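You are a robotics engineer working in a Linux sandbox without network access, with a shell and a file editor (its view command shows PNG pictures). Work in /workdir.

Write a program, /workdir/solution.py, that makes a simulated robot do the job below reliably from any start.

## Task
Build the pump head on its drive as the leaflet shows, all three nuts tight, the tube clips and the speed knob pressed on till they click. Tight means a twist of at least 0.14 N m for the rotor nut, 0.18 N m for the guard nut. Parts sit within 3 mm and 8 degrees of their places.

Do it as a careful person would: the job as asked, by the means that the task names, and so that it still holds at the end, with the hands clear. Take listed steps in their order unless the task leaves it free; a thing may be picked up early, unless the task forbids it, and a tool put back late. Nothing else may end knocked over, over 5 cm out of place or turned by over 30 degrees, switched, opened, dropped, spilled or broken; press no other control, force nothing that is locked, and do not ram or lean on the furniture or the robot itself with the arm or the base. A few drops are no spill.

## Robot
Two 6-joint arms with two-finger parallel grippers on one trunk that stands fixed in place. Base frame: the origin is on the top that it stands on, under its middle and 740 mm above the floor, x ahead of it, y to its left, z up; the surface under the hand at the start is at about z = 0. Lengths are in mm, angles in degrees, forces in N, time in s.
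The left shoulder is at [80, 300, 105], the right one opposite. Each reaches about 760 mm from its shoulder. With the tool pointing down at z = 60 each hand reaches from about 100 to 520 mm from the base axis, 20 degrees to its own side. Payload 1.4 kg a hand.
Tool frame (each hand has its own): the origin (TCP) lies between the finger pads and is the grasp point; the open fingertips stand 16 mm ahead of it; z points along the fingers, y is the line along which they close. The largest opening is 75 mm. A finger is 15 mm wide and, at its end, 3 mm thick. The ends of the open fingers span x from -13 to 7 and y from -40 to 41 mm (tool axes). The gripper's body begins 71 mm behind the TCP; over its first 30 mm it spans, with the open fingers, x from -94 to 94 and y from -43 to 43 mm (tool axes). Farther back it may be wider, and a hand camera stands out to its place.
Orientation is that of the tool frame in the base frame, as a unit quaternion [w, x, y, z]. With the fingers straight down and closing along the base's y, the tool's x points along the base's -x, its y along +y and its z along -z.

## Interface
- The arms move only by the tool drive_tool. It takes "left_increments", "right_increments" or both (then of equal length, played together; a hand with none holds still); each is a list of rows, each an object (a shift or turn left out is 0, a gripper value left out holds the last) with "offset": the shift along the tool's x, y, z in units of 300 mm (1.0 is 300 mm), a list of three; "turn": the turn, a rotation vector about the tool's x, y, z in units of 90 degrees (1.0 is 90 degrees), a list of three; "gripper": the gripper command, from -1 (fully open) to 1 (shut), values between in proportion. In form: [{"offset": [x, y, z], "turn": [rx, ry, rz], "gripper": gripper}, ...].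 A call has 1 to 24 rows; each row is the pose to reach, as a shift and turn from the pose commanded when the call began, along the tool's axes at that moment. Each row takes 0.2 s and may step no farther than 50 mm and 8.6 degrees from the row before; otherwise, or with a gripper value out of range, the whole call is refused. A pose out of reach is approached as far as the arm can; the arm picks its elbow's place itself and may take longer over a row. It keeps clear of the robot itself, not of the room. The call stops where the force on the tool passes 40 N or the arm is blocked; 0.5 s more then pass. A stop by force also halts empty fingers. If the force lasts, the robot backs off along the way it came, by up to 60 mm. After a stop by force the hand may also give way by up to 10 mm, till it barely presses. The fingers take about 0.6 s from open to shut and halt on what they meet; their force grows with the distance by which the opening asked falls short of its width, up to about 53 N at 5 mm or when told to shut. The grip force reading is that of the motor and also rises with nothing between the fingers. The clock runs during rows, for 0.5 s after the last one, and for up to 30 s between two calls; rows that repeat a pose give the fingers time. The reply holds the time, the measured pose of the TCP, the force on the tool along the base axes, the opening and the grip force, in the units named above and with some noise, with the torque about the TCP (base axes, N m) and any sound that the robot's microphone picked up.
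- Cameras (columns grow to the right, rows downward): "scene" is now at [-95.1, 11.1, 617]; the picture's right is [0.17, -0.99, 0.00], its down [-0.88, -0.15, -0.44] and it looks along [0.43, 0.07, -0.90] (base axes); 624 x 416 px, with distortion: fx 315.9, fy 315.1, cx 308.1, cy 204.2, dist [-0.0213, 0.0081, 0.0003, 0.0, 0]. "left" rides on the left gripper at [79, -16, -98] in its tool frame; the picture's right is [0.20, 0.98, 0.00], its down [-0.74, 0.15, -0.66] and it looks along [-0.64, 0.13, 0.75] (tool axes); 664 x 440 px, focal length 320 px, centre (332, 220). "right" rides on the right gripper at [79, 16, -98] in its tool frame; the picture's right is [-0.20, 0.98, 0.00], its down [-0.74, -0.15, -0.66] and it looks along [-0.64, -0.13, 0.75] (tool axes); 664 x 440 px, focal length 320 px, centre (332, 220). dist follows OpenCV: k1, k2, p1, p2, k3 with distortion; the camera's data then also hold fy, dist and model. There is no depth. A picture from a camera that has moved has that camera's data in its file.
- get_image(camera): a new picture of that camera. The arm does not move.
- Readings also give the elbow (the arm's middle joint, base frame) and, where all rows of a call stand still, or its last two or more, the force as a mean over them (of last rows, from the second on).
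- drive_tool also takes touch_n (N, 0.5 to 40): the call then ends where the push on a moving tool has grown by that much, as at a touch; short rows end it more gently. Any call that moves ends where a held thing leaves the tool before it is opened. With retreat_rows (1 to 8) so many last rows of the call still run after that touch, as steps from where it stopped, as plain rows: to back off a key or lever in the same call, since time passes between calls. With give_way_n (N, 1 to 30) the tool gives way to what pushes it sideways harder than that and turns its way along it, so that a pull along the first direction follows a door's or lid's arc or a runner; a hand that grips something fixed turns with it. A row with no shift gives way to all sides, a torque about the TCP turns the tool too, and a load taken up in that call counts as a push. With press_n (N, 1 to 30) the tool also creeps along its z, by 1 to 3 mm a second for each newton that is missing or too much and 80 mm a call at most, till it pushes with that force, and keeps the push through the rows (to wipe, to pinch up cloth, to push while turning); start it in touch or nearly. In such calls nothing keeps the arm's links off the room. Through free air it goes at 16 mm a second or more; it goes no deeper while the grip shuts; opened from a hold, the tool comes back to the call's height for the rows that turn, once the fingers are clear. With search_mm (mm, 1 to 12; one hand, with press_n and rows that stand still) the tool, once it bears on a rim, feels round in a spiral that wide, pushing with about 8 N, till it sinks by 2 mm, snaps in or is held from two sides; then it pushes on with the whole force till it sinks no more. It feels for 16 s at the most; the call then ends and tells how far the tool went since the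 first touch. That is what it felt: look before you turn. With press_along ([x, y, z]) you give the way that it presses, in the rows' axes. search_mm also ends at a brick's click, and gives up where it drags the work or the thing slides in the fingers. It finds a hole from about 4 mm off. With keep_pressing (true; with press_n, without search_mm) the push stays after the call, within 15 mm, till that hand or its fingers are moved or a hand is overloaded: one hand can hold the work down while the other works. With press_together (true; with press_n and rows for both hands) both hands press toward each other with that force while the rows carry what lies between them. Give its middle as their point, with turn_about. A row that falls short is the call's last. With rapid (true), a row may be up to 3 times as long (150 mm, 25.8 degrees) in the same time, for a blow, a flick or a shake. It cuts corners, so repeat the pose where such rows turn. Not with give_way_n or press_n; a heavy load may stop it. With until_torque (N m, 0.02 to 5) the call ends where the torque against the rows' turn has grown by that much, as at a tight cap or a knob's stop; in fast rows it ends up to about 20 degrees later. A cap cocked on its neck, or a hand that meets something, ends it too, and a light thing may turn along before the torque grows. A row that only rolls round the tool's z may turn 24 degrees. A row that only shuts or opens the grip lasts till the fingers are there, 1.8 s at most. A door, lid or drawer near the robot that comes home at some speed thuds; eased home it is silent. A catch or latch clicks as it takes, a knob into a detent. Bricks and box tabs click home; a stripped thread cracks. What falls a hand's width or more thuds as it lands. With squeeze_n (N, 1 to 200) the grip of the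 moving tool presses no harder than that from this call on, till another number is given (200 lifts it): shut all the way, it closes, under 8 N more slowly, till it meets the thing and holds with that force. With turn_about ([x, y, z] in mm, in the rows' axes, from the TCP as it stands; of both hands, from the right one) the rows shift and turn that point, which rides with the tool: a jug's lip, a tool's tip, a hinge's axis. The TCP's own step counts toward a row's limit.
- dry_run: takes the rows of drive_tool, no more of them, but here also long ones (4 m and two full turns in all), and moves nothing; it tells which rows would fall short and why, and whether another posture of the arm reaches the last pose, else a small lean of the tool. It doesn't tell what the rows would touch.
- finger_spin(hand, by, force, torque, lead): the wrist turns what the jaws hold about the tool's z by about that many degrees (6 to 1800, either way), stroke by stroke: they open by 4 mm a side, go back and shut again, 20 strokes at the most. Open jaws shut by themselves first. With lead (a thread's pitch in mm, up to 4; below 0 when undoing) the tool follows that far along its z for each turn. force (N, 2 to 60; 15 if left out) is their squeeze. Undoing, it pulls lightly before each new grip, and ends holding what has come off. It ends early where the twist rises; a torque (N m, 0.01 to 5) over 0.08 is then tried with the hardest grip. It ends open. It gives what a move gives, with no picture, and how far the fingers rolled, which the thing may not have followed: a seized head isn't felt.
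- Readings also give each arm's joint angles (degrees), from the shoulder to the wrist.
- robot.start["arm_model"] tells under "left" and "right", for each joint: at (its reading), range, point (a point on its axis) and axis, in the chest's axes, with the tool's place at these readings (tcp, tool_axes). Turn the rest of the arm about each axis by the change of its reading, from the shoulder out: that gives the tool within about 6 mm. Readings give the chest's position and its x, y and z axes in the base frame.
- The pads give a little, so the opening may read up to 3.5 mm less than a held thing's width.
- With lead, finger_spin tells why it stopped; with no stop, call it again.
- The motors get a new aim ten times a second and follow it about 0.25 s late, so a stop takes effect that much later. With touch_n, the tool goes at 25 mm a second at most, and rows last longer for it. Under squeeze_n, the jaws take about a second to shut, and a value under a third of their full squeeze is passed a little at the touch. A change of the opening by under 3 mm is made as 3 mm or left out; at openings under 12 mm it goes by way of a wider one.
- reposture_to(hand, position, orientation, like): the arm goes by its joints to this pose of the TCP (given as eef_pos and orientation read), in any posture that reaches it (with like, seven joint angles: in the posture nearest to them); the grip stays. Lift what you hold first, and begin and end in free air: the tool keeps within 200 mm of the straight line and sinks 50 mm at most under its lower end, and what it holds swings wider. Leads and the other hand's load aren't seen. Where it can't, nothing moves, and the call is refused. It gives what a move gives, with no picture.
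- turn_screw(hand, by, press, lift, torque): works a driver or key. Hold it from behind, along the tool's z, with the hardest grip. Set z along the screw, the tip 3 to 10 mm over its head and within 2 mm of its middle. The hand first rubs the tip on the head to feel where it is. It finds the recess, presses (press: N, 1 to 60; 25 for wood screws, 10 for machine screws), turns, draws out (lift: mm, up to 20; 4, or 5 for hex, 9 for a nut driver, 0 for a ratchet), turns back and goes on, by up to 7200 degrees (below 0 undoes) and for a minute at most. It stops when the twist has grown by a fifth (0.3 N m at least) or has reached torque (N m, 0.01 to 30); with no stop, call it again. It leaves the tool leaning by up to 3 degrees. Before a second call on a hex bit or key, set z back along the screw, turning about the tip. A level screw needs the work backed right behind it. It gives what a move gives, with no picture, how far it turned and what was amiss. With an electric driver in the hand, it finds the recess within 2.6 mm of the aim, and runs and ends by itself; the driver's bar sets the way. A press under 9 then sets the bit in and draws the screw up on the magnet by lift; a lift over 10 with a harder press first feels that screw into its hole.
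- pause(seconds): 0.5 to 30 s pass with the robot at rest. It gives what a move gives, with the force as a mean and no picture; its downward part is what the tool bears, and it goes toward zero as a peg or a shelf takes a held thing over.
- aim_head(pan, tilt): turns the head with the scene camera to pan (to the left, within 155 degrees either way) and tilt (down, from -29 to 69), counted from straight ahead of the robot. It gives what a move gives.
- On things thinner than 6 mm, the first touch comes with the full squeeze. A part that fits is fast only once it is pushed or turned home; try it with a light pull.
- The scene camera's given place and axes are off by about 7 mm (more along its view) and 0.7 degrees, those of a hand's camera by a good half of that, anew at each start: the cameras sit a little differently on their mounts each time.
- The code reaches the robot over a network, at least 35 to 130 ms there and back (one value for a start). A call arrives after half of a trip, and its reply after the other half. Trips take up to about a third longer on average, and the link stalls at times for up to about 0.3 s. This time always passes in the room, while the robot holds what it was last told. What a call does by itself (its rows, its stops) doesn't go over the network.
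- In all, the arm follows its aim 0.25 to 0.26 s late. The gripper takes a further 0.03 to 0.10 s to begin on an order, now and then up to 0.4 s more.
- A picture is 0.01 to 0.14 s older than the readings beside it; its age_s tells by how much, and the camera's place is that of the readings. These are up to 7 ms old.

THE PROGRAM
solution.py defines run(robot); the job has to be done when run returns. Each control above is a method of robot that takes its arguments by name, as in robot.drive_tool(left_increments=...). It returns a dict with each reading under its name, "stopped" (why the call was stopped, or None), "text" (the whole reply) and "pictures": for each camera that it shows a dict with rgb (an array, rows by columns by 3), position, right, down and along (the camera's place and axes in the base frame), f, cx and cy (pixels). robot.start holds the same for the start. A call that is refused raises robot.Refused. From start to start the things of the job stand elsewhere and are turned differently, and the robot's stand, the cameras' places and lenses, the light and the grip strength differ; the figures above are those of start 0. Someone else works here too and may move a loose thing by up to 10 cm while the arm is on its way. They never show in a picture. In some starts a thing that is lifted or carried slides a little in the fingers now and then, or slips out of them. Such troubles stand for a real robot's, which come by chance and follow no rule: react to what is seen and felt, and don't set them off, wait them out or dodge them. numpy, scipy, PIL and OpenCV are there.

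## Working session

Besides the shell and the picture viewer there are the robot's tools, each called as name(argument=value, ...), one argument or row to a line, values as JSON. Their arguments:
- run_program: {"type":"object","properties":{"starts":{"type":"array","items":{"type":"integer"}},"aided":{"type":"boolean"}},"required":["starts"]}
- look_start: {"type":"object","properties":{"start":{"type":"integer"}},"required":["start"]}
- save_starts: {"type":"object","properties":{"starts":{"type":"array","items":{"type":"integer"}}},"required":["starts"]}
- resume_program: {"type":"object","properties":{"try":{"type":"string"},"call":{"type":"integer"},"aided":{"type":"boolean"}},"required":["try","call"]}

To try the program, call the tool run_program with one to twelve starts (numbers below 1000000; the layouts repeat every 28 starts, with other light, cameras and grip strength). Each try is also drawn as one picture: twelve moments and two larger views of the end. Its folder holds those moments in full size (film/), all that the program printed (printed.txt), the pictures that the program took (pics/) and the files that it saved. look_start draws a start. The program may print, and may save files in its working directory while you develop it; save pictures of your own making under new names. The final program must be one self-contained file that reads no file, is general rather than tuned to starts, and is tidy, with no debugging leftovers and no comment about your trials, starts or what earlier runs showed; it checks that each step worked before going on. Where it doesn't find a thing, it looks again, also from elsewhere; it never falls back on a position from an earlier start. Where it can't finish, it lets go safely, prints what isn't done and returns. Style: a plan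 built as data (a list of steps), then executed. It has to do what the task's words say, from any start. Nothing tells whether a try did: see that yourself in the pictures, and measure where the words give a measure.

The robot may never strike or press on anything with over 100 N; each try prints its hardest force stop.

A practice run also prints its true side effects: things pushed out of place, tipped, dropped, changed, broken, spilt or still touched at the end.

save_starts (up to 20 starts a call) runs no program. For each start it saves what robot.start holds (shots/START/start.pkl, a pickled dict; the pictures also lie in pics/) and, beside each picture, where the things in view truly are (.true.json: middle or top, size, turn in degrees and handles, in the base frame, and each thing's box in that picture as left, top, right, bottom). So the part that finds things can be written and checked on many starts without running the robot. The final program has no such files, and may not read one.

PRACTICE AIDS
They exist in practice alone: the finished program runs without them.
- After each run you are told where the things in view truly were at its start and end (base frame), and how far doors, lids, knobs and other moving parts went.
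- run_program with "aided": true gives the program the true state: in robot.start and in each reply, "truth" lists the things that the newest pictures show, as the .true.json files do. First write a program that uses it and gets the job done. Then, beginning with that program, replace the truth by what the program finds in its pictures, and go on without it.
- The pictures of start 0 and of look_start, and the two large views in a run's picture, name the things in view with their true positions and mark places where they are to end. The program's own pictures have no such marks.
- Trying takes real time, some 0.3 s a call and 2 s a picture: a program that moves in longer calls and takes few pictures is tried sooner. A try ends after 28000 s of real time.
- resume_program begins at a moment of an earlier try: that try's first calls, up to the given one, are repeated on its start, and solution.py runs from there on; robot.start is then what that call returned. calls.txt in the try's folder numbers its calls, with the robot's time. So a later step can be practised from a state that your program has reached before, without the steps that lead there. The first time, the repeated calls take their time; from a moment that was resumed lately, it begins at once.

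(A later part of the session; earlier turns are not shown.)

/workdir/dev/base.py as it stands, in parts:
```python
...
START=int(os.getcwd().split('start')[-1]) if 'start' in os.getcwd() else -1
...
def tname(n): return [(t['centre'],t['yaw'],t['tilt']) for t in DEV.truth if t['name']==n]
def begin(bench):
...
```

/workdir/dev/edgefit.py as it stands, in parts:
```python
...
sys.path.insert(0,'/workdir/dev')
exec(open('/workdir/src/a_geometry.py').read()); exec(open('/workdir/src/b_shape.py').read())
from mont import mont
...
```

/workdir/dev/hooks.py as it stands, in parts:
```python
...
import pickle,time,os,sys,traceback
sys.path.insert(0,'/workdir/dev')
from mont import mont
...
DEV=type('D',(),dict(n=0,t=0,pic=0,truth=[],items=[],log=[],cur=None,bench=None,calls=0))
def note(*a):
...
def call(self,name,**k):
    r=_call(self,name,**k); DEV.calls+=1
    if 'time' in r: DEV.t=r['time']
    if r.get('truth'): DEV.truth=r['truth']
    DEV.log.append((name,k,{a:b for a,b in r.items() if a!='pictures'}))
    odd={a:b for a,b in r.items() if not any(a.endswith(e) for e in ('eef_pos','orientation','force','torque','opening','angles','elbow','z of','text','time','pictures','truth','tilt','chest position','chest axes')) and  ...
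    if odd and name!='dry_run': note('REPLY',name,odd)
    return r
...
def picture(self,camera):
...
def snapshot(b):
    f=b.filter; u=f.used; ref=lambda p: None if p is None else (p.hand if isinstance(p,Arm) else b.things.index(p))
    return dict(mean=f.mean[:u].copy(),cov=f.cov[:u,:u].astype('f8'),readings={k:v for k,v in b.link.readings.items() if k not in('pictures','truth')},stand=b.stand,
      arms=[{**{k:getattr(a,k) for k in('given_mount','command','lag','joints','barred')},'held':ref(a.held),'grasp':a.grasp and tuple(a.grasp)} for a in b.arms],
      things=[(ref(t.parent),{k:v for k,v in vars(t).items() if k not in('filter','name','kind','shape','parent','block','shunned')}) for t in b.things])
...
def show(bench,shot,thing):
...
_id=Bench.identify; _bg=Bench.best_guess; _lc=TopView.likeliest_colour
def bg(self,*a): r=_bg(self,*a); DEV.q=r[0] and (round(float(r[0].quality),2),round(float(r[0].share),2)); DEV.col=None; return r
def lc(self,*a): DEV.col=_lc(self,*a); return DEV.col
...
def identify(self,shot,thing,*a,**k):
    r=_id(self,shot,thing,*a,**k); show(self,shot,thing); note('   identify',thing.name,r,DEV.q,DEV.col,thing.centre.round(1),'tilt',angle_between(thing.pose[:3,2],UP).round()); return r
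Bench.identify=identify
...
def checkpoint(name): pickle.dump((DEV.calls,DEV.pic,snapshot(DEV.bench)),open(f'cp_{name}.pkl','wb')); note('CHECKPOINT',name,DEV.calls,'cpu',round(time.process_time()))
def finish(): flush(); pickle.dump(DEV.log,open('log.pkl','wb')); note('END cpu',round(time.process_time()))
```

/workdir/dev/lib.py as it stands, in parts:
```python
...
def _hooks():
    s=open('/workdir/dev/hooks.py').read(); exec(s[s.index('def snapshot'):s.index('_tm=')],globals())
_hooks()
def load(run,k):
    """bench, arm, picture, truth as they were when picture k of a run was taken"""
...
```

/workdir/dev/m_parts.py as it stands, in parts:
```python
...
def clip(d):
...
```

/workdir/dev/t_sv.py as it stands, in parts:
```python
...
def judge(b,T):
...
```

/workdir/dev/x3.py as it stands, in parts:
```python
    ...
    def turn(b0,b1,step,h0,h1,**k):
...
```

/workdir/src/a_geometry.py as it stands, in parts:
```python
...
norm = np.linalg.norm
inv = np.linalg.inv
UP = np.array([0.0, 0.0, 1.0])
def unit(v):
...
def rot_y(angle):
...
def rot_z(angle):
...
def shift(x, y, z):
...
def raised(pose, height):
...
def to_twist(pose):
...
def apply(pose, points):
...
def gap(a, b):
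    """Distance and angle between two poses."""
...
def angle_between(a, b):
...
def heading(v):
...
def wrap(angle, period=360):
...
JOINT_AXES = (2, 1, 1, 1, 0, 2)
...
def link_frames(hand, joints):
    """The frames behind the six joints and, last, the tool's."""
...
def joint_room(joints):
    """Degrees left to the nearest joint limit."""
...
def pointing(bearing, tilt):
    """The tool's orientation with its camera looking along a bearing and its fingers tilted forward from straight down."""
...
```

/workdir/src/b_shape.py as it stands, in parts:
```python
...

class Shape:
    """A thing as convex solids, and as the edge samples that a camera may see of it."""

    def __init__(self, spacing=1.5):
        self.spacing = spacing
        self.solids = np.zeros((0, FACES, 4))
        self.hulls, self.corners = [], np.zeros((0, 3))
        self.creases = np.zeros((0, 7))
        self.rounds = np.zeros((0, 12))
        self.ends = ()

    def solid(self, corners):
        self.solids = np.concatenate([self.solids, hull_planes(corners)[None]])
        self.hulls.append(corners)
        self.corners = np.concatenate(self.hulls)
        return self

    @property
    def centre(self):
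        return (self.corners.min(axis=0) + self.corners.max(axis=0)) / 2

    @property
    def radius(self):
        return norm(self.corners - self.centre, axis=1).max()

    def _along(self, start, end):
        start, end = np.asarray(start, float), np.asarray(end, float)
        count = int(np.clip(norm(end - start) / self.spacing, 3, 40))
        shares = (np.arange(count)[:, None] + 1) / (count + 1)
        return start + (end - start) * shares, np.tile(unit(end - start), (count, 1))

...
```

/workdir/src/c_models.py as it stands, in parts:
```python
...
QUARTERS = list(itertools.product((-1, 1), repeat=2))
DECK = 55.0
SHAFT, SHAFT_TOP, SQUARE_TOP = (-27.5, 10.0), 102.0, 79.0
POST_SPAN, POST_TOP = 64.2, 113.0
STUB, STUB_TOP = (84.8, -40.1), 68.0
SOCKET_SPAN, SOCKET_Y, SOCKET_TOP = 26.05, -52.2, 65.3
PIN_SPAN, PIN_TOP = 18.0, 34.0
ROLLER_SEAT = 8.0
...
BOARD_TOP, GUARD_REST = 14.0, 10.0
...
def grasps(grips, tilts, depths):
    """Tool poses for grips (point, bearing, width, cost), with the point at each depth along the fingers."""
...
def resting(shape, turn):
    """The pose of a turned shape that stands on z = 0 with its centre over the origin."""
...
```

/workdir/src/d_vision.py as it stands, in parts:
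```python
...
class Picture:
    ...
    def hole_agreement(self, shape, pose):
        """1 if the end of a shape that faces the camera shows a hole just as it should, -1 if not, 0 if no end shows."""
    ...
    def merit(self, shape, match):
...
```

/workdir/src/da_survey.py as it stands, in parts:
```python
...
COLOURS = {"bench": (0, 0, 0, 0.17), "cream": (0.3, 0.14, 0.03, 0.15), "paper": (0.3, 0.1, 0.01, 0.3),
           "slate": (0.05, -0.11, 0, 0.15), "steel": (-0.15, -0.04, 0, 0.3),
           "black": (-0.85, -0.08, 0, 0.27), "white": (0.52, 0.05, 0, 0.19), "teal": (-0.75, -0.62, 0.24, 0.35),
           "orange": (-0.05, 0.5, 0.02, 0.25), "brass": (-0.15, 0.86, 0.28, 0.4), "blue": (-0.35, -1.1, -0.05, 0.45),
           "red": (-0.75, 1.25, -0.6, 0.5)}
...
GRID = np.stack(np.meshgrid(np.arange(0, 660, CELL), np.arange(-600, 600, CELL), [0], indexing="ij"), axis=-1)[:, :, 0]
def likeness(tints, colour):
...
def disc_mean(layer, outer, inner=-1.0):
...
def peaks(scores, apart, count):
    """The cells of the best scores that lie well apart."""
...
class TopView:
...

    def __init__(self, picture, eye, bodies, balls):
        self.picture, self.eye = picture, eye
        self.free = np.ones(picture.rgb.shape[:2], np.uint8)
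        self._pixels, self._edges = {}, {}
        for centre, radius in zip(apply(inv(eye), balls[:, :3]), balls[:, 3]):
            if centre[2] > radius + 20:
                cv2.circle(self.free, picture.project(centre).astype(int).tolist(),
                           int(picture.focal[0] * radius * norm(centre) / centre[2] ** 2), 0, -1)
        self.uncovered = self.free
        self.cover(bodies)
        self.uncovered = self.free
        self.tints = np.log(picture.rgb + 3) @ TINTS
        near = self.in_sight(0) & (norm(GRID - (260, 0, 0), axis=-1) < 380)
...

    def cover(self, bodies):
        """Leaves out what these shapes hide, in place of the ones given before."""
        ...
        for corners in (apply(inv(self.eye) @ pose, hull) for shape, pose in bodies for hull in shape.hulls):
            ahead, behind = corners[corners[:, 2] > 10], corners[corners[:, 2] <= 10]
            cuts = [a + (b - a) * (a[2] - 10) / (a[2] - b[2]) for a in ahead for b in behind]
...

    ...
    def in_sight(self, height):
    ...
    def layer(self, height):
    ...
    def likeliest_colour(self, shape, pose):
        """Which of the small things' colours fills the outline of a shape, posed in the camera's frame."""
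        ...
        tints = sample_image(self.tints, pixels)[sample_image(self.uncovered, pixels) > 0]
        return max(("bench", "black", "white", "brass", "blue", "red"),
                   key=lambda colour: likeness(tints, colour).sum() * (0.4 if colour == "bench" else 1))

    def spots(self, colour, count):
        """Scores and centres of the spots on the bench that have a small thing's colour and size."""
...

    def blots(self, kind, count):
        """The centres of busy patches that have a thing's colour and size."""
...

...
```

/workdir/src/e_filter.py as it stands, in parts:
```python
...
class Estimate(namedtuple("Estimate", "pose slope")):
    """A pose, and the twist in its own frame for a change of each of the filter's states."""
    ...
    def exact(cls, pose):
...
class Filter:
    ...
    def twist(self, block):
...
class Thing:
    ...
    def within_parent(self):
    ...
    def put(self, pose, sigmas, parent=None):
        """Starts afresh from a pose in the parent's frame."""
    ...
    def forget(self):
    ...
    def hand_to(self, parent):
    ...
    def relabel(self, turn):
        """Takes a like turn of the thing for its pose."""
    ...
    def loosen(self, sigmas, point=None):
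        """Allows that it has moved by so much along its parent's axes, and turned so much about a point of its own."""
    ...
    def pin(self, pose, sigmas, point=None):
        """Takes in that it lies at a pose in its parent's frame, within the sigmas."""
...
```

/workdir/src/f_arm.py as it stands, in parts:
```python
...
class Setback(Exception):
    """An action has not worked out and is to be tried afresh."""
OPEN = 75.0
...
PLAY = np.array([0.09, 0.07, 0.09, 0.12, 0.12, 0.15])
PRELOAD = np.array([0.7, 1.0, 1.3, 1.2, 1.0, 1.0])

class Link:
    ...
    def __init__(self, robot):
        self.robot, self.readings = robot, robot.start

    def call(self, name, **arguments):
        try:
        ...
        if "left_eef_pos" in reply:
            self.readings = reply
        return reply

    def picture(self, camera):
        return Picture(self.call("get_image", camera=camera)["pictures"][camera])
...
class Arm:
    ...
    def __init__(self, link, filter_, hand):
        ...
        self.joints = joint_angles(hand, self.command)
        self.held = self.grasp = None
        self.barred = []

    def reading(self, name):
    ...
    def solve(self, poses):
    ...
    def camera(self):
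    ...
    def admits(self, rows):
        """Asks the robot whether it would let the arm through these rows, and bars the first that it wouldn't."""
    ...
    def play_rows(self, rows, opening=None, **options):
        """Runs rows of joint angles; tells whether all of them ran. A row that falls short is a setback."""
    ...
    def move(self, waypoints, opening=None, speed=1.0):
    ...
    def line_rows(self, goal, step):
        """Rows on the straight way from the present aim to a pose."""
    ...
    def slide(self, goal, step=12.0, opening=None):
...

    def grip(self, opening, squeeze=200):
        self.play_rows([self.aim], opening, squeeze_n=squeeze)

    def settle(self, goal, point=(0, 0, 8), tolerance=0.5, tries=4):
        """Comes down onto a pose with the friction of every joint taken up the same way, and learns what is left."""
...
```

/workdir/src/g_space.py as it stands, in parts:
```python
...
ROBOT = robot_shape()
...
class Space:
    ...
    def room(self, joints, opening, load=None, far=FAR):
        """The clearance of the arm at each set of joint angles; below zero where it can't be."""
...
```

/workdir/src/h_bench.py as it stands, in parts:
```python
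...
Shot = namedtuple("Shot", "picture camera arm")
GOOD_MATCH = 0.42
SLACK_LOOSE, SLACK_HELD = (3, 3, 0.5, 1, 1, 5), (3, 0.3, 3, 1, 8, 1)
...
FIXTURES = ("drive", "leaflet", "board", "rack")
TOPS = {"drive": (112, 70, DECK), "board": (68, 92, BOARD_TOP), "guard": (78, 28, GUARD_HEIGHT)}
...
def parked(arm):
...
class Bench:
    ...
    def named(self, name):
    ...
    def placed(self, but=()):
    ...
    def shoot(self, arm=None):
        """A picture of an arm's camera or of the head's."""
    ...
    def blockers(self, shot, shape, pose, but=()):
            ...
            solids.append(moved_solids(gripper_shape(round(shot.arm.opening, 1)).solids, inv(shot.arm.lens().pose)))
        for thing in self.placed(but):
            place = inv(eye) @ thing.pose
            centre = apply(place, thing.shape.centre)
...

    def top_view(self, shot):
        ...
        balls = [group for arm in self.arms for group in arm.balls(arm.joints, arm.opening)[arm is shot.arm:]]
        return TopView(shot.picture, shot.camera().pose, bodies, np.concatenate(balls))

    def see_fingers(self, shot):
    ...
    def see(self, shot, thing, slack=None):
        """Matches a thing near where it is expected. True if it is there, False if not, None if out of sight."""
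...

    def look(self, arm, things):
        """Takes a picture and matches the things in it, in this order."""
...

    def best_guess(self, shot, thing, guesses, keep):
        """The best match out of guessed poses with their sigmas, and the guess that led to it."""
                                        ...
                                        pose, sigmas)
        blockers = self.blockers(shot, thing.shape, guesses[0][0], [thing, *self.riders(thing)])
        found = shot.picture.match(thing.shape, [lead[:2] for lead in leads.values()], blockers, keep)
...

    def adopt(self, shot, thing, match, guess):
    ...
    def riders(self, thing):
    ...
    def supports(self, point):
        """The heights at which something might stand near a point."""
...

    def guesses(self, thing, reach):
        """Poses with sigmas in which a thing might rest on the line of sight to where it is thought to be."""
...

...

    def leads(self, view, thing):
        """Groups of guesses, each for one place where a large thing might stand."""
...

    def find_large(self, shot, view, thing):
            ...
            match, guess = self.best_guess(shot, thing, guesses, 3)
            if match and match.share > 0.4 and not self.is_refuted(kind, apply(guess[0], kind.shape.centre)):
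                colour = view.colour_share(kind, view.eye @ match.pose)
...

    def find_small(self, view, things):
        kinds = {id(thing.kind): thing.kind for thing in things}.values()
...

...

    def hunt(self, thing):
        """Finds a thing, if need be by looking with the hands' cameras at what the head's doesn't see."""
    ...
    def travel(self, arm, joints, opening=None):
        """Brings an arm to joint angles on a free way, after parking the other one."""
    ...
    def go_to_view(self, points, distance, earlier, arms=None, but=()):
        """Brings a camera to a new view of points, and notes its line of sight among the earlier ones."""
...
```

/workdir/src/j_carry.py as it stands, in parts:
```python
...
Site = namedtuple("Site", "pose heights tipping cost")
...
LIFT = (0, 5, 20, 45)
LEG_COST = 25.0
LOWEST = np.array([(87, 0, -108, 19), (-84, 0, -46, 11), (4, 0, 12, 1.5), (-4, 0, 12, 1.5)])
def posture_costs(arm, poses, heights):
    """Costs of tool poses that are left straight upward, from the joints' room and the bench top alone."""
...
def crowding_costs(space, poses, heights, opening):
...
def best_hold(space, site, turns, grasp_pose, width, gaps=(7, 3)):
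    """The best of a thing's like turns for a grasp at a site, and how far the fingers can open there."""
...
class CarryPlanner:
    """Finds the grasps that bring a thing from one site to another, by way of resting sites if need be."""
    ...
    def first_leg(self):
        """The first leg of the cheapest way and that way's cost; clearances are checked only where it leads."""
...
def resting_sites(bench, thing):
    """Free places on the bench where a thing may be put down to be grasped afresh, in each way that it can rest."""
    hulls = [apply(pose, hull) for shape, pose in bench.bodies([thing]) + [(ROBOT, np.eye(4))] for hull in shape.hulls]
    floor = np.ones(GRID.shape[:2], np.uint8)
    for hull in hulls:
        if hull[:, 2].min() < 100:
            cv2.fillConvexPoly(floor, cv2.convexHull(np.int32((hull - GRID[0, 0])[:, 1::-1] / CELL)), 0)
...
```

```bash
cd /workdir; python - <<'E'
def sub(f,*pairs):
    s=open(f).read()
    for a,b in pairs:
        if isinstance(a,tuple): i=s.index(a[0]); j=s.index(a[1],i); s=s[:i]+b+s[j:]
        else:
            assert a in s,(f,a); s=s.replace(a,b)
    open(f,'w').write(s)
open('dev/ed.py','w').write('''def sub(f,*pairs):
    s=open(f).read()
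    for a,b in pairs:
        if isinstance(a,tuple): i=s.index(a[0]); j=s.index(a[1],i) if a[1] else len(s); s=s[:i]+b+s[j:]
        else:
            assert a in s,(f,a); s=s.replace(a,b)
    open(f,'w').write(s)
''')
sub('src/b_shape.py',('''class Shape:''','''def hulls_of(bodies):
    """The corners of all the convex solids of shapes with their poses."""
    return [apply(pose, hull) for shape, pose in bodies for hull in shape.hulls]


class Shape:'''))
sub('src/da_survey.py',
 ('def __init__(self, picture, eye, bodies, balls)','def __init__(self, picture, eye, hulls, balls)'),
 ('        self.cover(bodies)\n','        self.cover(hulls)\n'),
 (('    def cover(','            ahead, behind'),'''    def cover(self, hulls, floor=0.0):
        """Leaves out what these solids hide of all that is higher than the floor, in place of the ones given before."""
        self.free = self.uncovered.copy()
        for corners in (apply(inv(self.eye), np.maximum(hull, (-np.inf, -np.inf, floor))) for hull in hulls):
'''),
 (('    def spots(','    def blots('),'''    def spots(self, colour, count, height, ground, region):
        """Scores and centres of the spots at a height that have a small thing's colour and size, on a ground's colour."""
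        seen, tints, usual = region & self.in_sight(height), self.layer(height), np.float32(COLOURS[ground][:3])
        plain = np.float32(seen * likeness((tints - usual) / 1.6, "bench"))
        tints = tints - (cv2.GaussianBlur((tints - usual) * plain[..., None], (0, 0), 8)
                         / (cv2.GaussianBlur(plain, (0, 0), 8)[..., None] + 1e-3))
        alike, bare, around = seen * likeness(tints, colour), seen * likeness(tints, ground), disc_mean(seen, 27, 19) + 0.05
        scores = (disc_mean(alike, 9) * np.clip(1 - 1.5 * disc_mean(alike * (1 - bare), 27, 19) / around, 0, 1)
                  * np.minimum(2 * disc_mean(bare, 27, 19) / around, 1))
        return [(scores[cell], GRID[cell] + height * UP) for cell in peaks(scores, 20, count)]

'''))
sub('src/e_filter.py',('''    @property
    def known(self):''','''    @property
    def small(self):
        return self.shape.radius < 25

    @property
    def known(self):'''))
sub('src/f_arm.py',
 ('self.robot, self.readings = robot, robot.start','self.robot, self.readings, self.sounds = robot, robot.start, []'),
 ('''            self.readings = reply
''','''            self.readings = reply
        if reply.get("heard"):
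            self.sounds.append(str(reply["heard"]))
'''),
 ('''PRELOAD = ''','''COMPLIANCE = np.array([0.72, 0.72, 0.72, 5.2, 5.2, 5.2])
PRELOAD = '''),
 ('self.held = self.grasp = None','self.held = self.grasp = self.taken_at = None'),
 ('''    def grip(self''','''    def rise(self, height):
        """Goes straight up by a height, or by as much of it as is in reach."""
        poses = raised(self.pose, np.arange(3, height + 1, 3))
        in_reach = np.cumprod(joint_room(self.solve(poses)) > 1.5).sum()
        if in_reach:
            self.slide(poses[in_reach - 1], 12)

    def pushing(self, poses, force):
        """The joint angles to aim at for the soft arm to stay at poses while it pushes down with a force."""
        joints = self.solve(poses)
        frames = link_frames(self.hand, joints)
        torques = [np.sum(np.cross(frames[6][..., :3, 3] - link[..., :3, 3], -1e-3 * force * UP) * link[..., :3, axis], axis=-1)
                   for link, axis in zip(frames, JOINT_AXES)]
        return joints + COMPLIANCE * np.stack(torques, axis=-1)

    def grip(self'''))
sub('src/j_carry.py',('''    hulls = [apply(pose, hull) for shape, pose in bench.bodies([thing]) + [(ROBOT, np.eye(4))] for hull in shape.hulls]
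''',''),('    for hull in hulls:\n','    for hull in hulls_of(bench.bodies([thing]) + [(ROBOT, np.eye(4))]):\n'))
sub('src/h_bench.py',
 ('''        for thing in self.placed(but):
            place =''','''        for thing in [thing for thing in self.placed(but) if thing.seen_close or not thing.small]:
            place ='''),
 ('shot.camera().pose, bodies, np.conc','shot.camera().pose, hulls_of(bodies), np.conc'),
 ('def best_guess(self, shot, thing, guesses, keep):','def best_guess(self, shot, thing, guesses, keep, but=()):'),
 ('[thing, *self.riders(thing)])','[thing, *self.riders(thing), *but])'),
 (('    def guesses(','    def leads('),'''    def guesses(self, thing, point, eye, reach):
        """Poses with sigmas in which a thing might rest on the line of sight from an eye to a point."""
        step, guesses = float(np.clip(900 / thing.shape.radius, 10, 30)), []
        for rest in thing.kind.rests:
            stand = resting(thing.shape, rest.turn)
            tilting = 8 if rest.cost is None and rest.period == 360 else 1.5
            for height in [GUARD_REST, 0.0] if thing.name == "guard" else self.supports(point):
                place = eye + (point - eye) * (height + apply(stand, thing.shape.centre)[2] - eye[2]) / (point - eye)[2]
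                guesses += [(shift(place[0], place[1], height) @ rot_z(yaw) @ stand,
                             (reach, reach, 0.3 * tilting, tilting, tilting, 0.4 * step if rest.period else 0.01))
                            for yaw in np.arange(0, max(rest.period, 1), step)]
        return guesses

    def identify(self, shot, thing, reach):
        """Finds from close by how a thing rests near where it is thought to be. None if that is still unclear."""
        alike = [other for other in self.things if other is thing or other.small and thing.small and other.kind.colour == thing.kind.colour]
        options = []
        for other in {id(other.kind): other for other in sorted(alike, key=lambda other: (other is thing, not other.seen_close))}.values():
            guesses = self.guesses(other, thing.centre, thing.seen_from, reach)
            guesses += [(thing.pose, (reach / 2, reach / 2, 2, 3, 3, 5))] * (other is thing and thing.seen_close)
            match, guess = self.best_guess(shot, other, guesses, 10, [thing])
            options += [(shot.picture.merit(other.shape, match), other, match, guess)] if match else []
        if not options:
            return None
        _, found, match, guess = max(options, key=lambda option: option[0])
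        if match.quality < GOOD_MATCH + 0.05 or found is not thing and found.seen_close:
            return False
        if thing.small and self.top_view(shot).likeliest_colour(found.shape, match.pose) != thing.kind.colour:
            return False
        if match.share < 0.5 or shot.picture.hole_agreement(found.shape, match.pose) < (found.name == "knob"):
            return None
        if found is not thing:
            thing.forget()
            if found.known:
                self.suspect(thing, found.centre, found.seen_from)
        self.adopt(shot, found, match, guess)
        found.seen_close, found.seen_from = True, shot.camera().pose[:3, 3]
        return found is thing or None

    # ---- searching

    @staticmethod
    def suspect(thing, point, eye):
        thing.put(shift(*(point - thing.shape.centre)), (6, 6, 5, 1, 1, 1))
        thing.seen_from = eye

    def refute(self, thing):
        if not thing.seen_close:
            self.refuted.append((thing.kind.colour, thing.small, thing.centre))
        thing.forget()

    def is_refuted(self, thing, point):
        return any((thing.kind.colour, thing.small) == (colour, small) and norm((point - spot)[:2]) < 25
                   for colour, small, spot in self.refuted)

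'''),
 ('self.is_refuted(kind, apply(guess[0]','self.is_refuted(thing, apply(guess[0]'),
 (('    def find_small(','    def hunt('),'''    def find_small(self, shot, view, things, level, ground, region):
        """Places things of one colour at the likeliest spots on a level."""
        eye, leads = view.eye[:3, 3], []
        for score, point in view.spots(things[0].kind.colour, len(things) + 5, level + 15, ground, region):
            if score > LEAD_SCORE and not self.is_refuted(things[0], point):
                match = self.best_guess(shot, things[0], self.guesses(things[0], point, eye, 4), 3)[0]
                if match:
                    leads.append((score * min(match.quality / 0.5, 1) ** 2, apply(view.eye @ match.pose, things[0].shape.centre)))
        for score, point in sorted(leads, key=lambda lead: -lead[0]):
            taken = any(norm(other.centre - point) < 17 for other in self.placed() if other.small)
            thing = next((thing for thing in things if not thing.known), None)
            if thing and score > LEAD_SCORE and not taken and not self.is_refuted(thing, point):
                self.suspect(thing, point, eye)

    def search(self, shot):
        """Places the things whose places aren't known, as far as a picture shows them."""
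        view = self.top_view(shot)
        for name in (*FIXTURES, "guard", "track", "plate", "rotor"):
            if self.named(name).anchor is None:
                view.cover(hulls_of(self.bodies()))
                self.find_large(shot, view, self.named(name))
        guard, levels = self.named("guard"), [(0, "bench", True)]
        if self.drive.known:
            levels.append((DECK, "cream", np.all(np.abs(apply(inv(self.drive.pose), GRID)[..., :2]) < TOPS["drive"][:2], axis=-1)))
        for level, ground, region in levels:
            for colour in SMALL_COLOURS:
                missing = [thing for thing in self.things if thing.small and thing.anchor is None and thing.kind.colour == colour]
                if missing:
                    bodies = self.bodies([self.board] + [guard] * (colour != "brass" and not guard.parent))
                    view.cover([hull for hull in hulls_of(bodies) if hull[:, 2].max() > level + 2 and hull[:, 2].min() < 900], level + 15)
                    self.find_small(shot, view, missing, level, ground, region)
        view.cover(hulls_of(self.bodies([self.board])))
        self.unseen &= ~cv2.erode(np.uint8(view.in_sight(12)), np.ones((5, 5))).astype(bool)

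    def survey(self):
        """Searches the bench with the head's camera, afresh for all that no hand's camera has seen or that has gone."""
        for arm in self.arms:
            self.travel(arm, parked(arm))
        shot = self.shoot()
        for thing in self.placed():
            if not thing.parent and (self.see(shot, thing) is False if thing.name in FIXTURES else not thing.seen_close):
                thing.forget()
        self.unseen = np.ones(GRID.shape[:2], bool)
        self.search(shot)

'''),
 ('GOOD_MATCH = 0.42','GOOD_MATCH, LEAD_SCORE = 0.42, 0.2'),
 (' and hull[:, 2].min() < 900',''))
sub('src/da_survey.py',('TINTS = ','SMALL_COLOURS = ("white", "brass", "blue", "red", "black")\nTINTS = '),('("bench", "black", "white", "brass", "blue", "red")','("bench", *SMALL_COLOURS)'))
E
cat > src/k_skills.py <<'E'


# ---------------------------------------------------------------- taking and putting

Seat = namedtuple("Seat", "parent pose entry")


def seat_pose(seat, height=0.0):
    return raised(seat.parent.pose @ seat.pose, height)


def seat_site(seat):
    return Site(seat_pose(seat), (3, 8, seat.entry / 2 + 8, seat.entry + 14), 0, 0)


def height_over(thing, seat):
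    return thing.pose[2, 3] - seat_pose(seat)[2, 3]


def get_bearings(bench):
    """Finds what stands on the bench, and learns each arm's errors by looking at the drive from several sides."""
    for arm in bench.arms:
        if not bench.drive.known and not np.allclose(arm.joints, parked(arm), atol=10):
            bench.see_fingers(bench.shoot(arm))
            arm.move([np.r_[arm.aim[0], parked(arm)[1:]], parked(arm)], OPEN)
    bench.link.call("aim_head", pan=0, tilt=55)
    bench.link.call("pause", seconds=1)
    bench.hunt(bench.drive)
    for arm in bench.arms:
        earlier, middle = [], apply(bench.drive.pose, [(-10, 0, DECK + 5)])
        for distance in (280, 240, 200, 220):
            shot = bench.shoot(bench.go_to_view(middle, distance, earlier, [arm], [bench.drive]))
            if not bench.see(shot, bench.drive):
                raise Setback("the drive is not where it was seen")
            bench.see_fingers(shot)
            bench.see_fixtures(shot, [bench.drive])
    bench.survey()


def inspect(bench, thing):
    """Looks at a loose thing from close by until it is clear how it lies, and at what lies around it."""
    earlier, doubts = [], 0
    for _ in range(14):
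        if not thing.known:
            bench.hunt(thing)
            earlier, doubts = [], 0
        try:
            shot = bench.view(thing, 150 + 1.2 * thing.shape.radius, earlier)
        except Setback:
            bench.refute(thing)
            continue
        bench.see_fixtures(shot)
        verdict = bench.identify(shot, thing, 6 + 3 * doubts)
        if verdict:
            for other in bench.things[len(FIXTURES):]:
                if other.known and not other.seen_close and norm(other.centre - thing.centre) < 130:
                    bench.identify(shot, other, 6)
            return
        doubts += 1 if verdict is None else 2
        if doubts >= 4 and thing.known:
            bench.refute(thing)
    raise Setback(f"the {thing.name} was not found")


def close_in(bench, arm, aim, things, over, tolerance):
    """Brings a hand down on the pose that aim() gives, after looks at the things from just over it."""
    if not arm.admits(arm.line_rows(aim(), 10)):
        raise Setback("the robot's own body is in the arm's way")
    for attempt in range(3):
        arm.settle(raised(aim(), over), tolerance=tolerance if attempt else 2.5, tries=3)
        for thing, seen in bench.look(arm, things).items():
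            if seen is False:
                raise Setback(f"the {thing.name} has moved")
        if norm((arm.pose - aim())[:2, 3]) < 2.5 * tolerance:
            break
    goal = aim()
    if norm((arm.pose - goal)[:2, 3]) > tolerance:
        arm.settle(raised(goal, over), tolerance=0.7 * tolerance, tries=3)
    arm.slide(goal, 6)
    short = arm.pose[2, 3] - goal[2, 3]
    if short > 0.8:
        arm.slide(raised(goal, -min(short, 3)), 3)
    note("closed in", to_twist(inv(goal) @ arm.pose), arm.reading("force"))
    if arm.pose[2, 3] - goal[2, 3] > 3:
        raise Setback(f"the fingers came down on something near the {things[-1].name}")
    return goal


def take(bench, thing, leg):
    """Grasps a thing, lifts it and makes sure how it sits in the fingers."""
    arm, grasp = leg.arm, thing.kind.grasps[leg.grasp]
    thing.relabel(leg.take.turn)
    goal, opening = thing.pose @ grasp.pose, min(grasp.width + 2 * leg.take.gap, OPEN)
    thing.shunned.append((arm, goal))
    over = np.clip(apply(thing.pose, thing.shape.corners)[:, 2].max() + 5 - apply(goal, (0, 0, 14))[2], 12, 30)
    bench.travel(arm, arm.solve(raised(goal, LIFT[-1])), opening)
    goal = close_in(bench, arm, lambda: thing.pose @ grasp.pose, [thing], over, 0.6 + leg.take.gap / 7)
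    thing.hand_to(arm)
    arm.held, arm.grasp, arm.taken_at = thing, grasp, goal
    arm.grip(0, thing.kind.squeeze)
    if not holds(arm):
        let_go(arm, None, leg.take.gap)
        raise Setback(f"the fingers have not closed on the {thing.name}")
    thing.loosen((0.6, 4, 0.6, 3, 1, 3), grasp.point)
    thing.pin(inv(grasp.pose), (50, 0.3, 50, 0.7, 50, 0.7), grasp.point)
    arm.rise(LIFT[-1])
    check_hold(bench, arm)
    thing.shunned.clear()


def holds(arm):
    return -4.5 < arm.opening - arm.grasp.width < 2.5


def check_hold(bench, arm, things=()):
    seen = bench.look(arm, [arm.held, *things])
    if not holds(arm) or seen[arm.held] is False:
        raise Setback(f"the {arm.held.name} has slipped")
    return seen


def let_go(arm, parent, gap_=3):
    arm.held.hand_to(parent)
    arm.held = None
    arm.grip(min(max(arm.grasp.width, arm.opening) + 2 * gap_, OPEN))
    arm.rise(LIFT[-1])


def carrying(arm, pose):
    """The tool's pose that puts the held thing at a pose."""
    return pose @ inv(arm.held.within_parent().pose)


def set_down(bench, arm, goal, floor, gap_):
    """Puts the held thing on a surface with the hand over a pose, and lets it find its rest."""
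    thing = arm.held
    lowest = apply(goal @ thing.within_parent().pose, thing.shape.corners)[:, 2].min()
    goal = raised(goal, max(floor - lowest, floor + 1 - apply(goal, LOWEST[2:, :3])[:, 2].min()))
    bench.travel(arm, arm.solve(raised(goal, LIFT[-1])))
    arm.settle(raised(goal, 12), tolerance=1.5, tries=2)
    arm.slide(raised(goal, -1), 4)
    note("set down", to_twist(inv(goal) @ arm.pose), arm.reading("force"))
    let_go(arm, None, gap_)
    thing.loosen((4, 4, 1, 3, 3, 5))
    thing.seen_from = thing.centre + 500 * UP


def rest_goal(leg):
    """The tool's pose that puts the held thing on a resting site, leaning if the hand can't tilt far enough."""
    rest = leg.site.pose @ leg.put.turn
    goal = carrying(leg.arm, rest)
    pivot = apply(inv(goal) @ rest, leg.arm.grasp.point)
    return goal @ shift(*pivot) @ rot_y(-leg.put.lean) @ shift(*-pivot)


def fetch(bench, thing, seat):
    """Gets a thing into a hand with a grasp that reaches its seat."""
    for _ in range(6):
        inspect(bench, thing)
        start, end = Site(thing.pose, LIFT, 0, 0), seat_site(seat)
        leg, cost = CarryPlanner(bench, thing, [start, end]).first_leg()
        if cost > 2 * LEG_COST + 8:
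            leg, cost = CarryPlanner(bench, thing, [start, *resting_sites(bench, thing), end]).first_leg()
        if leg is None:
            break
        note("leg", leg.arm.hand, thing.kind.grasps[leg.grasp][1:], round(cost, 1), leg.take.gap, leg.put.lean, leg.site.pose[:3, 3])
        take(bench, thing, leg)
        if leg.site is end:
            return leg.arm
        set_down(bench, leg.arm, rest_goal(leg), 0, leg.put.gap)
    raise Setback(f"no grasp brings the {thing.name} to its seat")


def free_hands(bench):
    """Gets the hands empty and clear after a setback; what is still held goes back where it was taken."""
    for arm in bench.arms:
        thing = arm.held
        if thing and arm.opening > 3:
            arm.rise(70)
            set_down(bench, arm, arm.taken_at, apply(arm.taken_at @ inv(arm.grasp.pose), thing.shape.corners)[:, 2].min(), 5)
        elif not np.allclose(arm.joints, parked(arm), atol=10):
            if thing:
                thing.forget()
                arm.held = None
            if arm.reading("finger_force") > 3 and arm.opening > 3:
                arm.grip(min(arm.opening + 8, OPEN))
            arm.rise(30)


# ---------------------------------------------------------------- laying on

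SEARCH = [(0, 0), (0, 0), (-1.2, 0), (1.2, 0), (0, 1.0), (0, -1.0), (-2.4, 0), (2.4, 0)]
SLACK_SEATED = (2, 2, 5, 4, 4, 5)


def engage(bench, arm, seat):
    """Brings the held thing over its seat and a little way on. Gives the seat in the like turn that it has chosen."""
    thing = arm.held
    hold = best_hold(bench.space(arm, alone=True), seat_site(seat), thing.kind.turns,
                     inv(thing.within_parent().pose), arm.grasp.width, (3, 1))
    if not np.isfinite(hold.cost):
        raise Setback(f"the {thing.name} can't reach its seat with this grasp")
    seat = seat._replace(pose=seat.pose @ hold.turn)

    def hover(pose, tolerance):
        arm.settle(carrying(arm, pose), thing.within_parent().pose[:3, 3], tolerance)
        if check_hold(bench, arm, dict.fromkeys([bench.drive, seat.parent]))[bench.drive] is False:
            raise Setback("the drive has moved")

    bench.travel(arm, arm.solve(carrying(arm, seat_pose(seat, seat.entry + 16))))
    hover(seat_pose(seat, seat.entry + 10), 1.5)
    for ahead, aside in SEARCH:
        offset = shift(*(-unit(arm.pose[:3, 0] * (1, 1, 0)) * ahead + unit(arm.pose[:3, 1] * (1, 1, 0)) * aside))
        for _ in range(4):
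            hover(offset @ seat_pose(seat, seat.entry + 4), 0.45)
            miss = to_twist(inv(offset @ seat_pose(seat, seat.entry + 4)) @ thing.pose)
            note("miss", miss)
            if norm(miss[:2]) < 0.6 and norm(miss[3:]) < 1.2:
                break
        arm.slide(carrying(arm, offset @ seat_pose(seat, seat.entry - 8)), 3)
        for radius in (0, 2, 4):
            wiggle(arm, radius, 0)
            note("down", radius, to_twist(inv(seat_pose(seat, seat.entry)) @ thing.pose), arm.reading("force"))
            if height_over(thing, seat) < seat.entry - 4:
                return seat
        arm.slide(carrying(arm, seat_pose(seat, seat.entry + 10)), 8)
    raise Setback(f"the {thing.name} did not go onto its seat")


def wiggle(arm, radius, twist):
    """Circles the command and twists it to and fro about the held thing's axis, keeping the push."""
    if radius:
        pivot, aim = shift(*arm.held.pose[:3, 3]), arm.frames(arm.aim)[6]
        turns = np.radians(np.arange(1, 13) * 60)
        swell = np.minimum(np.arange(1, 13) / 2, 1) * np.minimum(np.arange(11, -1, -1) / 4, 1)
        circling = shift(radius * swell * np.cos(turns), radius * swell * np.sin(turns), 0)
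        arm.play_rows(arm.solve(circling @ pivot @ rot_z(twist * swell * np.sin(turns * 0.75)) @ inv(pivot) @ aim))


def sink(arm, seat, rest):
    """Lowers a thing that has gone onto its seat, down to the height at which it comes to rest."""
    thing, stuck = arm.held, 0
    while stuck < 4:
        goal = max(height_over(thing, seat) - 15, rest - 3 - 2 * stuck)
        arm.slide(carrying(arm, seat_pose(seat, goal)), 5)
        note("sink", round(goal, 1), to_twist(inv(seat_pose(seat)) @ thing.pose), arm.reading("force"))
        if height_over(thing, seat) < rest + 2.2:
            return
        if height_over(thing, seat) > goal + 5:
            stuck += 1
            wiggle(arm, 1.5, 2.5 * stuck)
    raise Setback(f"the {thing.name} is stuck on the way to its seat")


def misfit(thing, seat):
    """How far a thing lies beside its seat and over it, and by how much it is turned from the nearest like turn."""
    pose = inv(seat_pose(seat)) @ thing.pose
    turned = angle_between(pose[:3, 2] * np.sign(pose[2, 2]), UP) if len(thing.kind.turns) > 4 else gap(thing.kind.turns, pose)[1].min()
    centre = apply(pose, thing.shape.centre) - thing.shape.centre
    return norm(centre[:2]), centre[2], turned


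def confirm(bench, arm, thing, seat, highest):
    """Makes sure by sight that a thing sits on its seat, no higher than given; if not, it counts as loose again."""
    earlier = []
    for attempt in range(3):
        shot = bench.view(thing, 170, earlier, [arm]) if attempt else bench.shoot(arm)
        bench.see(shot, bench.drive)
        if bench.see(shot, thing, SLACK_SEATED):
            aside, over, turned = misfit(thing, seat)
            note("misfit", thing.name, np.array([aside, over, turned]))
            if aside < 2 and -2.5 < over < highest and turned < 6:
                return
    thing.hand_to(None)
    thing.seen_from = thing.centre + 500 * UP
    raise Setback(f"the {thing.name} does not sit on its seat")


def lay_on(bench, thing, seat, rest):
    """Fetches a thing and lays it on its seat, on which it comes to rest at a height."""
    arm = fetch(bench, thing, seat)
    seat = engage(bench, arm, seat)
    sink(arm, seat, rest)
    let_go(arm, seat.parent)
    thing.loosen((1, 1, 2, 2, 2, 2))
    thing.pin(raised(seat.pose, rest), (0.25, 0.25, 1 + rest / 3, 0.4, 0.4, 3))
    confirm(bench, arm, thing, seat, rest + 2)


# ---------------------------------------------------------------- pressing home

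PRESS_OPENING, PRESS_FORCES = 8.0, (8, 14, 19, 24, 29, 34)


def press_pose(thing, bearing, tilt):
    """The tool's pose with the lowest edges of the fingertips on the middle of a thing's top."""
    top = apply(thing.pose, (0, 0, thing.shape.corners[:, 2].max()))
    return shift(*top) @ pointing(bearing, tilt) @ shift(-np.clip(0.5 * tilt, -6, 6), 0, -13.7)


def press_home(bench, thing, seat):
    """Pushes on a thing's top with the fingertips, harder and harder, till it clicks."""
    options = []
    across = (-30, -15, 0, 15, 30, 150, 165, 180, 195, 210) if "clip" in thing.name else range(0, 360, 15)
    bearings = heading(thing.pose[:3, 1]) + np.array(across)
    for arm, tilt in itertools.product(bench.arms, (0, -10, 10, 20, 30, 40)):
        poses = press_pose(thing, bearings, tilt)
        costs = posture_costs(arm, poses, (25,)) + crowding_costs(bench.space(arm, [thing], alone=True), poses, (-3, 5, 25), PRESS_OPENING)
        pushing = arm.pushing(poses, PRESS_FORCES[-1])
        costs += np.where(joint_room(pushing) > 2, norm(np.nan_to_num(pushing - arm.solve(poses))[:, 3:], axis=1) / 3 + abs(tilt) / 8, np.inf)
        options.append((costs.min(), arm, bearings[costs.argmin()], tilt))
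    cost, arm, bearing, tilt = min(options, key=lambda option: option[0])
    note("press with", arm.hand, round(bearing), tilt, round(cost, 1))
    if not np.isfinite(cost):
        raise Setback(f"the hands have no room to press the {thing.name}")
    bench.travel(arm, arm.solve(raised(press_pose(thing, bearing, tilt), 25)), PRESS_OPENING)
    goal = close_in(bench, arm, lambda: press_pose(thing, bearing, tilt), [bench.drive, thing], 8, 0.8)
    for force in PRESS_FORCES:
        sunk = raised(goal, min(arm.pose[2, 3] - goal[2, 3], 0))
        free = arm.play_rows(np.linspace(arm.aim, arm.pushing(sunk, force), 5)[[1, 2, 3, 4, 4]])
        note("pressed", force, to_twist(shift(*-goal[:3, 3]) @ arm.pose @ inv(goal) @ shift(*goal[:3, 3])), arm.reading("force"), bench.link.sounds)
        if not free or clicked(bench):
            break
    arm.play_rows(np.linspace(arm.aim, arm.solve(raised(goal, 6)), 6)[1:])
    arm.rise(20)
    thing.loosen((0.3, 0.3, 2, 0.5, 0.5, 0.5))
    confirm(bench, arm, thing, seat, 2 if clicked(bench) else seat.entry)
    if not clicked(bench):
        raise Setback(f"the {thing.name} has not clicked")


def clicked(bench):
    return any("snap" in sound or "click" in sound for sound in bench.link.sounds)


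# ---------------------------------------------------------------- screwing down

Sweep = namedtuple("Sweep", "arm tilt bearings")
PITCH, NUT_OPENING, RUNNING_SQUEEZE = 1.0, 40.0, 10


def nut_grip(nut_pose, bearings, tilt):
    return shift(*apply(nut_pose, (0, 0, 11.5))) @ pointing(bearings, tilt) @ shift(0, 0, -8)


def best_sweep(bench, nut, seat):
    """The arm, the tilt and the bearings, in clockwise order, that turn a nut farthest in one stroke."""
    bearings, best = np.arange(350, -360, -10.0), (0, None)
    for arm in bench.arms:
        space = bench.space(arm, [nut], alone=True)
        for tilt in (0, 10, -10, 20, 30):
            joints = arm.solve(raised(nut_grip(seat_pose(seat), bearings, tilt), np.array([[0], [8], [32]])))
            fit = (joint_room(joints[:2]).min(axis=0) > 6) & (space.room(joints[0], NUT_OPENING + 2, far=6) > 2)
            for good, run in itertools.groupby(range(len(bearings)), fit.__getitem__):
                run = list(run)
                if good and joint_room(joints[2, run]).max() > 4:
                    best = max(best, (len(run) - abs(tilt) / 4, Sweep(arm, tilt, bearings[run])), key=lambda option: option[0])
    if best[0] < 3:
        raise Setback(f"the hands have no room to turn the {nut.name}")
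    return best[1]


class Spanner:
    """A hand that turns a nut on its post, stroke by stroke."""

    def __init__(self, bench, nut, seat):
        self.bench, self.nut, self.seat = bench, nut, seat
        self.arm, self.tilt, bearings = best_sweep(bench, nut, seat)
        self.first, self.last = bearings[0], bearings[-1]
        self.clear = bearings[joint_room(self.arm.solve(self.pose(bearings, 32))).clip(max=12).argmax()]
        note("sweep", self.arm.hand, self.tilt, self.first, self.last, self.clear)

    def pose(self, bearing, height):
        return raised(nut_grip(seat_pose(self.seat), bearing, self.tilt), height)

    @property
    def height(self):
        return height_over(self.nut, self.seat)

    @property
    def bearing(self):
        middle = (self.first + self.last) / 2
        return middle + wrap(heading(self.arm.pose[:3, 1]) - 90 - middle)

    def arrive(self):
        self.bench.travel(self.arm, self.arm.solve(self.pose(self.clear, 32)), NUT_OPENING)
        close_in(self.bench, self.arm, lambda: self.pose(self.clear, self.height), [self.bench.drive, self.nut], 14, 0.8)

    def swing(self, end, step, push=0.0, **options):
        """Turns the hand about the post to a bearing; with a push it follows the thread. Tells whether it got there."""
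        start = self.bearing
        bearings = np.linspace(start, end, int(abs(end - start) / step) + 2)[1:]
        heights = np.maximum(self.height + bool(push) * PITCH * (bearings - start) / 360, 0) - push
        return self.arm.play_rows(self.arm.solve(self.pose(bearings, heights)), rapid=True, **options)

    def stroke(self, start, end, step, squeeze, **options):
        """Takes a new grip at one bearing, turns toward another and looks how far down the nut is. Gives the turn."""
        if not self.swing(start, 15):
            raise Setback("the hand met something")
        self.arm.grip(0, squeeze)
        if not 20 < self.arm.opening < 30:
            raise Setback(f"the fingers have not closed on the {self.nut.name}")
        start = self.bearing
        self.swing(end, step, 1.5, **options)
        turned = start - self.bearing
        note("stroke", round(turned), self.arm.reading("wrist_torque"), self.arm.reading("force"), self.arm.opening)
        self.arm.grip(NUT_OPENING)
        self.nut.loosen((0.1, 0.1, 0.6, 0.1, 0.1, 0.1))
        if self.bench.look(self.arm, [self.bench.drive, self.nut])[self.bench.drive] is False:
            raise Setback("the drive has moved")
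        note("height", round(self.height, 2))
        return turned

    def leave(self):
        self.swing(self.clear, 15)
        self.arm.rise(30)
E
cat > src/m_plan.py <<'E'


# ---------------------------------------------------------------- the plan

Step = namedtuple("Step", "part kind parent pose entry rest finish")
PLAN = [
    Step("rotor", "rotor", "drive", shift(*SHAFT, DECK), 47, 0, None),
    *[Step(f"roller {number}", "roller", "rotor", shift(i * PIN_SPAN, j * PIN_SPAN, ROLLER_SEAT), 26, 0, None)
      for number, (i, j) in enumerate(QUARTERS, 1)],
    Step("plate", "plate", "rotor", shift(0, 0, 27), 20, 0, None),
    Step("rotor nut", "brass nut", "drive", shift(*SHAFT, 90), 12, 6, None),
    Step("track", "track", "drive", shift(*SHAFT, DECK), 58, 0, None),
    Step("blue clip", "blue clip", "drive", shift(SHAFT[0] - SOCKET_SPAN, SOCKET_Y, 56.3), 9, 2, press_home),
    Step("red clip", "red clip", "drive", shift(SHAFT[0] + SOCKET_SPAN, SOCKET_Y, 56.3), 9, 2, press_home),
    Step("guard", "guard", "drive", shift(*SHAFT, 92), 21, 0, None),
    Step("guard nut 1", "black nut", "drive", shift(SHAFT[0] - POST_SPAN, SHAFT[1], 100), 13, 6, None),
    Step("guard nut 2", "black nut", "drive", shift(SHAFT[0] + POST_SPAN, SHAFT[1], 100), 13, 6, None),
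    Step("knob", "knob", "drive", shift(*STUB, DECK), 13, 6, press_home),
]
PARTS = [(step.part, step.kind) for step in PLAN]
E
python - <<'E'
import sys; sys.path.insert(0,'/workdir/dev')
from ed import sub
sub('/workdir/src/h_bench.py',('''    def look(self, arm''','''    def see_fixtures(self, shot, but=()):
        for thing in self.placed([*but, *self.things[len(FIXTURES):]]):
            self.see(shot, thing)

    def look(self, arm'''))
sub('/workdir/dev/hooks.py',("def bg(self,*a): r=_bg(self,*a); DEV.q=r[0] and (round(float(r[0].quality),2),round(float(r[0].share),2)); DEV.col=None; return r","def bg(self,*a): r=_bg(self,*a); DEV.q=getattr(DEV,'q',[])+[r[0] and (a[1].name,round(float(r[0].quality),2),round(float(r[0].share),2),a[0].picture.hole_agreement(a[1].shape,r[0].pose))]; DEV.col=None; return r"),
 ("    r=_id(self,shot,thing,*a,**k); show(self,shot,thing); note('   identify',thing.name,r,DEV.q,DEV.col,thing.centre.round(1),'tilt',angle_between(thing.pose[:3,2],UP).round()); return r",
  "    DEV.q=[]; r=_id(self,shot,thing,*a,**k); show(self,shot,thing); note('   identify',thing.name,r,DEV.q,DEV.col,*((thing.centre.round(1),'tilt',angle_between(thing.pose[:3,2],UP).round()) if thing.known else ())); return r"),
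 ("'chest axes')) and b}","'chest axes','so far')) and b}"),
 ("('given_mount','command','lag','joints','barred')","('given_mount','command','lag','joints','barred','taken_at')"))
E
cat > dev/x4.py <<'E'
def seat_of(bench,n):
    s=[s for s in PLAN if s.part==n][0]; return s,bench.named(n),Seat(bench.named(s.parent),s.pose,s.entry)
def do(bench,n):
    s,t,seat=seat_of(bench,n); bench.link.sounds.clear()
    for k in range(3):
        try:
            if k: free_hands(bench)
            if t.parent is not seat.parent: lay_on(bench,t,seat,s.rest)
            if s.finish: s.finish(bench,t,seat)
            checkpoint(n.replace(' ','')); return t,seat
        except Setback as e: note('SETBACK',e)
    free_hands(bench); return t,seat
def xscrew(bench,n,tn,far):
    nut,seat=do(bench,n); sp=Spanner(bench,nut,seat); arm=sp.arm; sp.arrive()
    for k in range(20):
        near=sp.height<1.0
        t=sp.stroke(sp.first,sp.last,6 if near else 15,200 if near else 10,until_torque=.15 if near else .25); note(tname(tn))
        if near and t<sp.first-sp.last-10: break
    checkpoint('seated')
    for rep in range(1+far):
        sp.swing(sp.first,15); arm.grip(0,200); b=b0=sp.bearing; h=sp.height
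        for i in range(16 if far else 8):
            b-=(1 if not rep else 3); arm.play_rows(arm.solve(sp.pose(np.array([b,b,b]),h))); note(f'step {b0-b:.0f} at {b0-sp.bearing:.1f}',arm.reading('wrist_torque'),(arm.aim-arm.joints)[5].round(2))
        arm.grip(40); arm.picture(); note(tname(tn),tname('pump rotor'),tname('pump drive'))
    sp.leave()
def main(bench,by,d):
    begin(bench)
    if START in (88,):
        do(bench,'rotor'); do(bench,'plate'); xscrew(bench,'rotor nut','rotor nut',1)
    elif START in (93,102):
        do(bench,'track'); do(bench,'guard'); xscrew(bench,'guard nut 1' if START==93 else 'guard nut 2','guard nut',START==93)
    else:
        for n in ('knob','blue clip','red clip'): do(bench,n); note(tname('speed knob' if n=='knob' else n.replace(' ',' tube ')))
E
./build.sh dev/x4.py; cat > dev/t_sv5.py <<'E'
from t_sv import *
for run in sys.argv[1:]:
    b,_,p,T=load(run,3); b.unseen=np.ones(GRID.shape[:2],bool); t0=time.time()
    b.search(Shot(p,lambda: Estimate.exact(p.given_pose)@b.filter.twist(b.head_mount),None)); print(run,judge(b,T),f't{time.time()-t0:.0f}')
E
cd dev; sed -i 's/KINDS\[N\[x\[.name.\]\]\] is t.kind\]/(KINDS[N[x["name"]]] is t.kind or t.small and KINDS[N[x["name"]]].colour==t.kind.colour and x["name"]!="rotor plate")]/; s/e>14/e>20/' t_sv.py; python t_sv5.py 012_start{88,92,93,98,99,100}
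```

```text
2415 solution.py
012_start88 leaflet(522,92,-3) board(393,-182,90) rack(393,-373,89) ROLLER4:354,-147y0 t9
012_start92 leaflet(522,130,-4) board(384,-176,89) rack(384,-366,89) KNOB:275,-112y0 t8
012_start93 leaflet(503,87,-6) board(372,-181,90) rack(370,-369,89) t7
012_start98 leaflet(519,-21,-3) board(385,-268,90) rack(388,-458,90) ROLLER3:496,-145y0 ROLLER4:382,-131y0 REDCLIP:492,-383y0 t8
012_start99 leaflet(512,190,1) board(385,-161,93) rack(384,-364,89) t8
012_start100 leaflet(506,-26,-3) board(377,-276,90) rack(378,-465,90) t8
```

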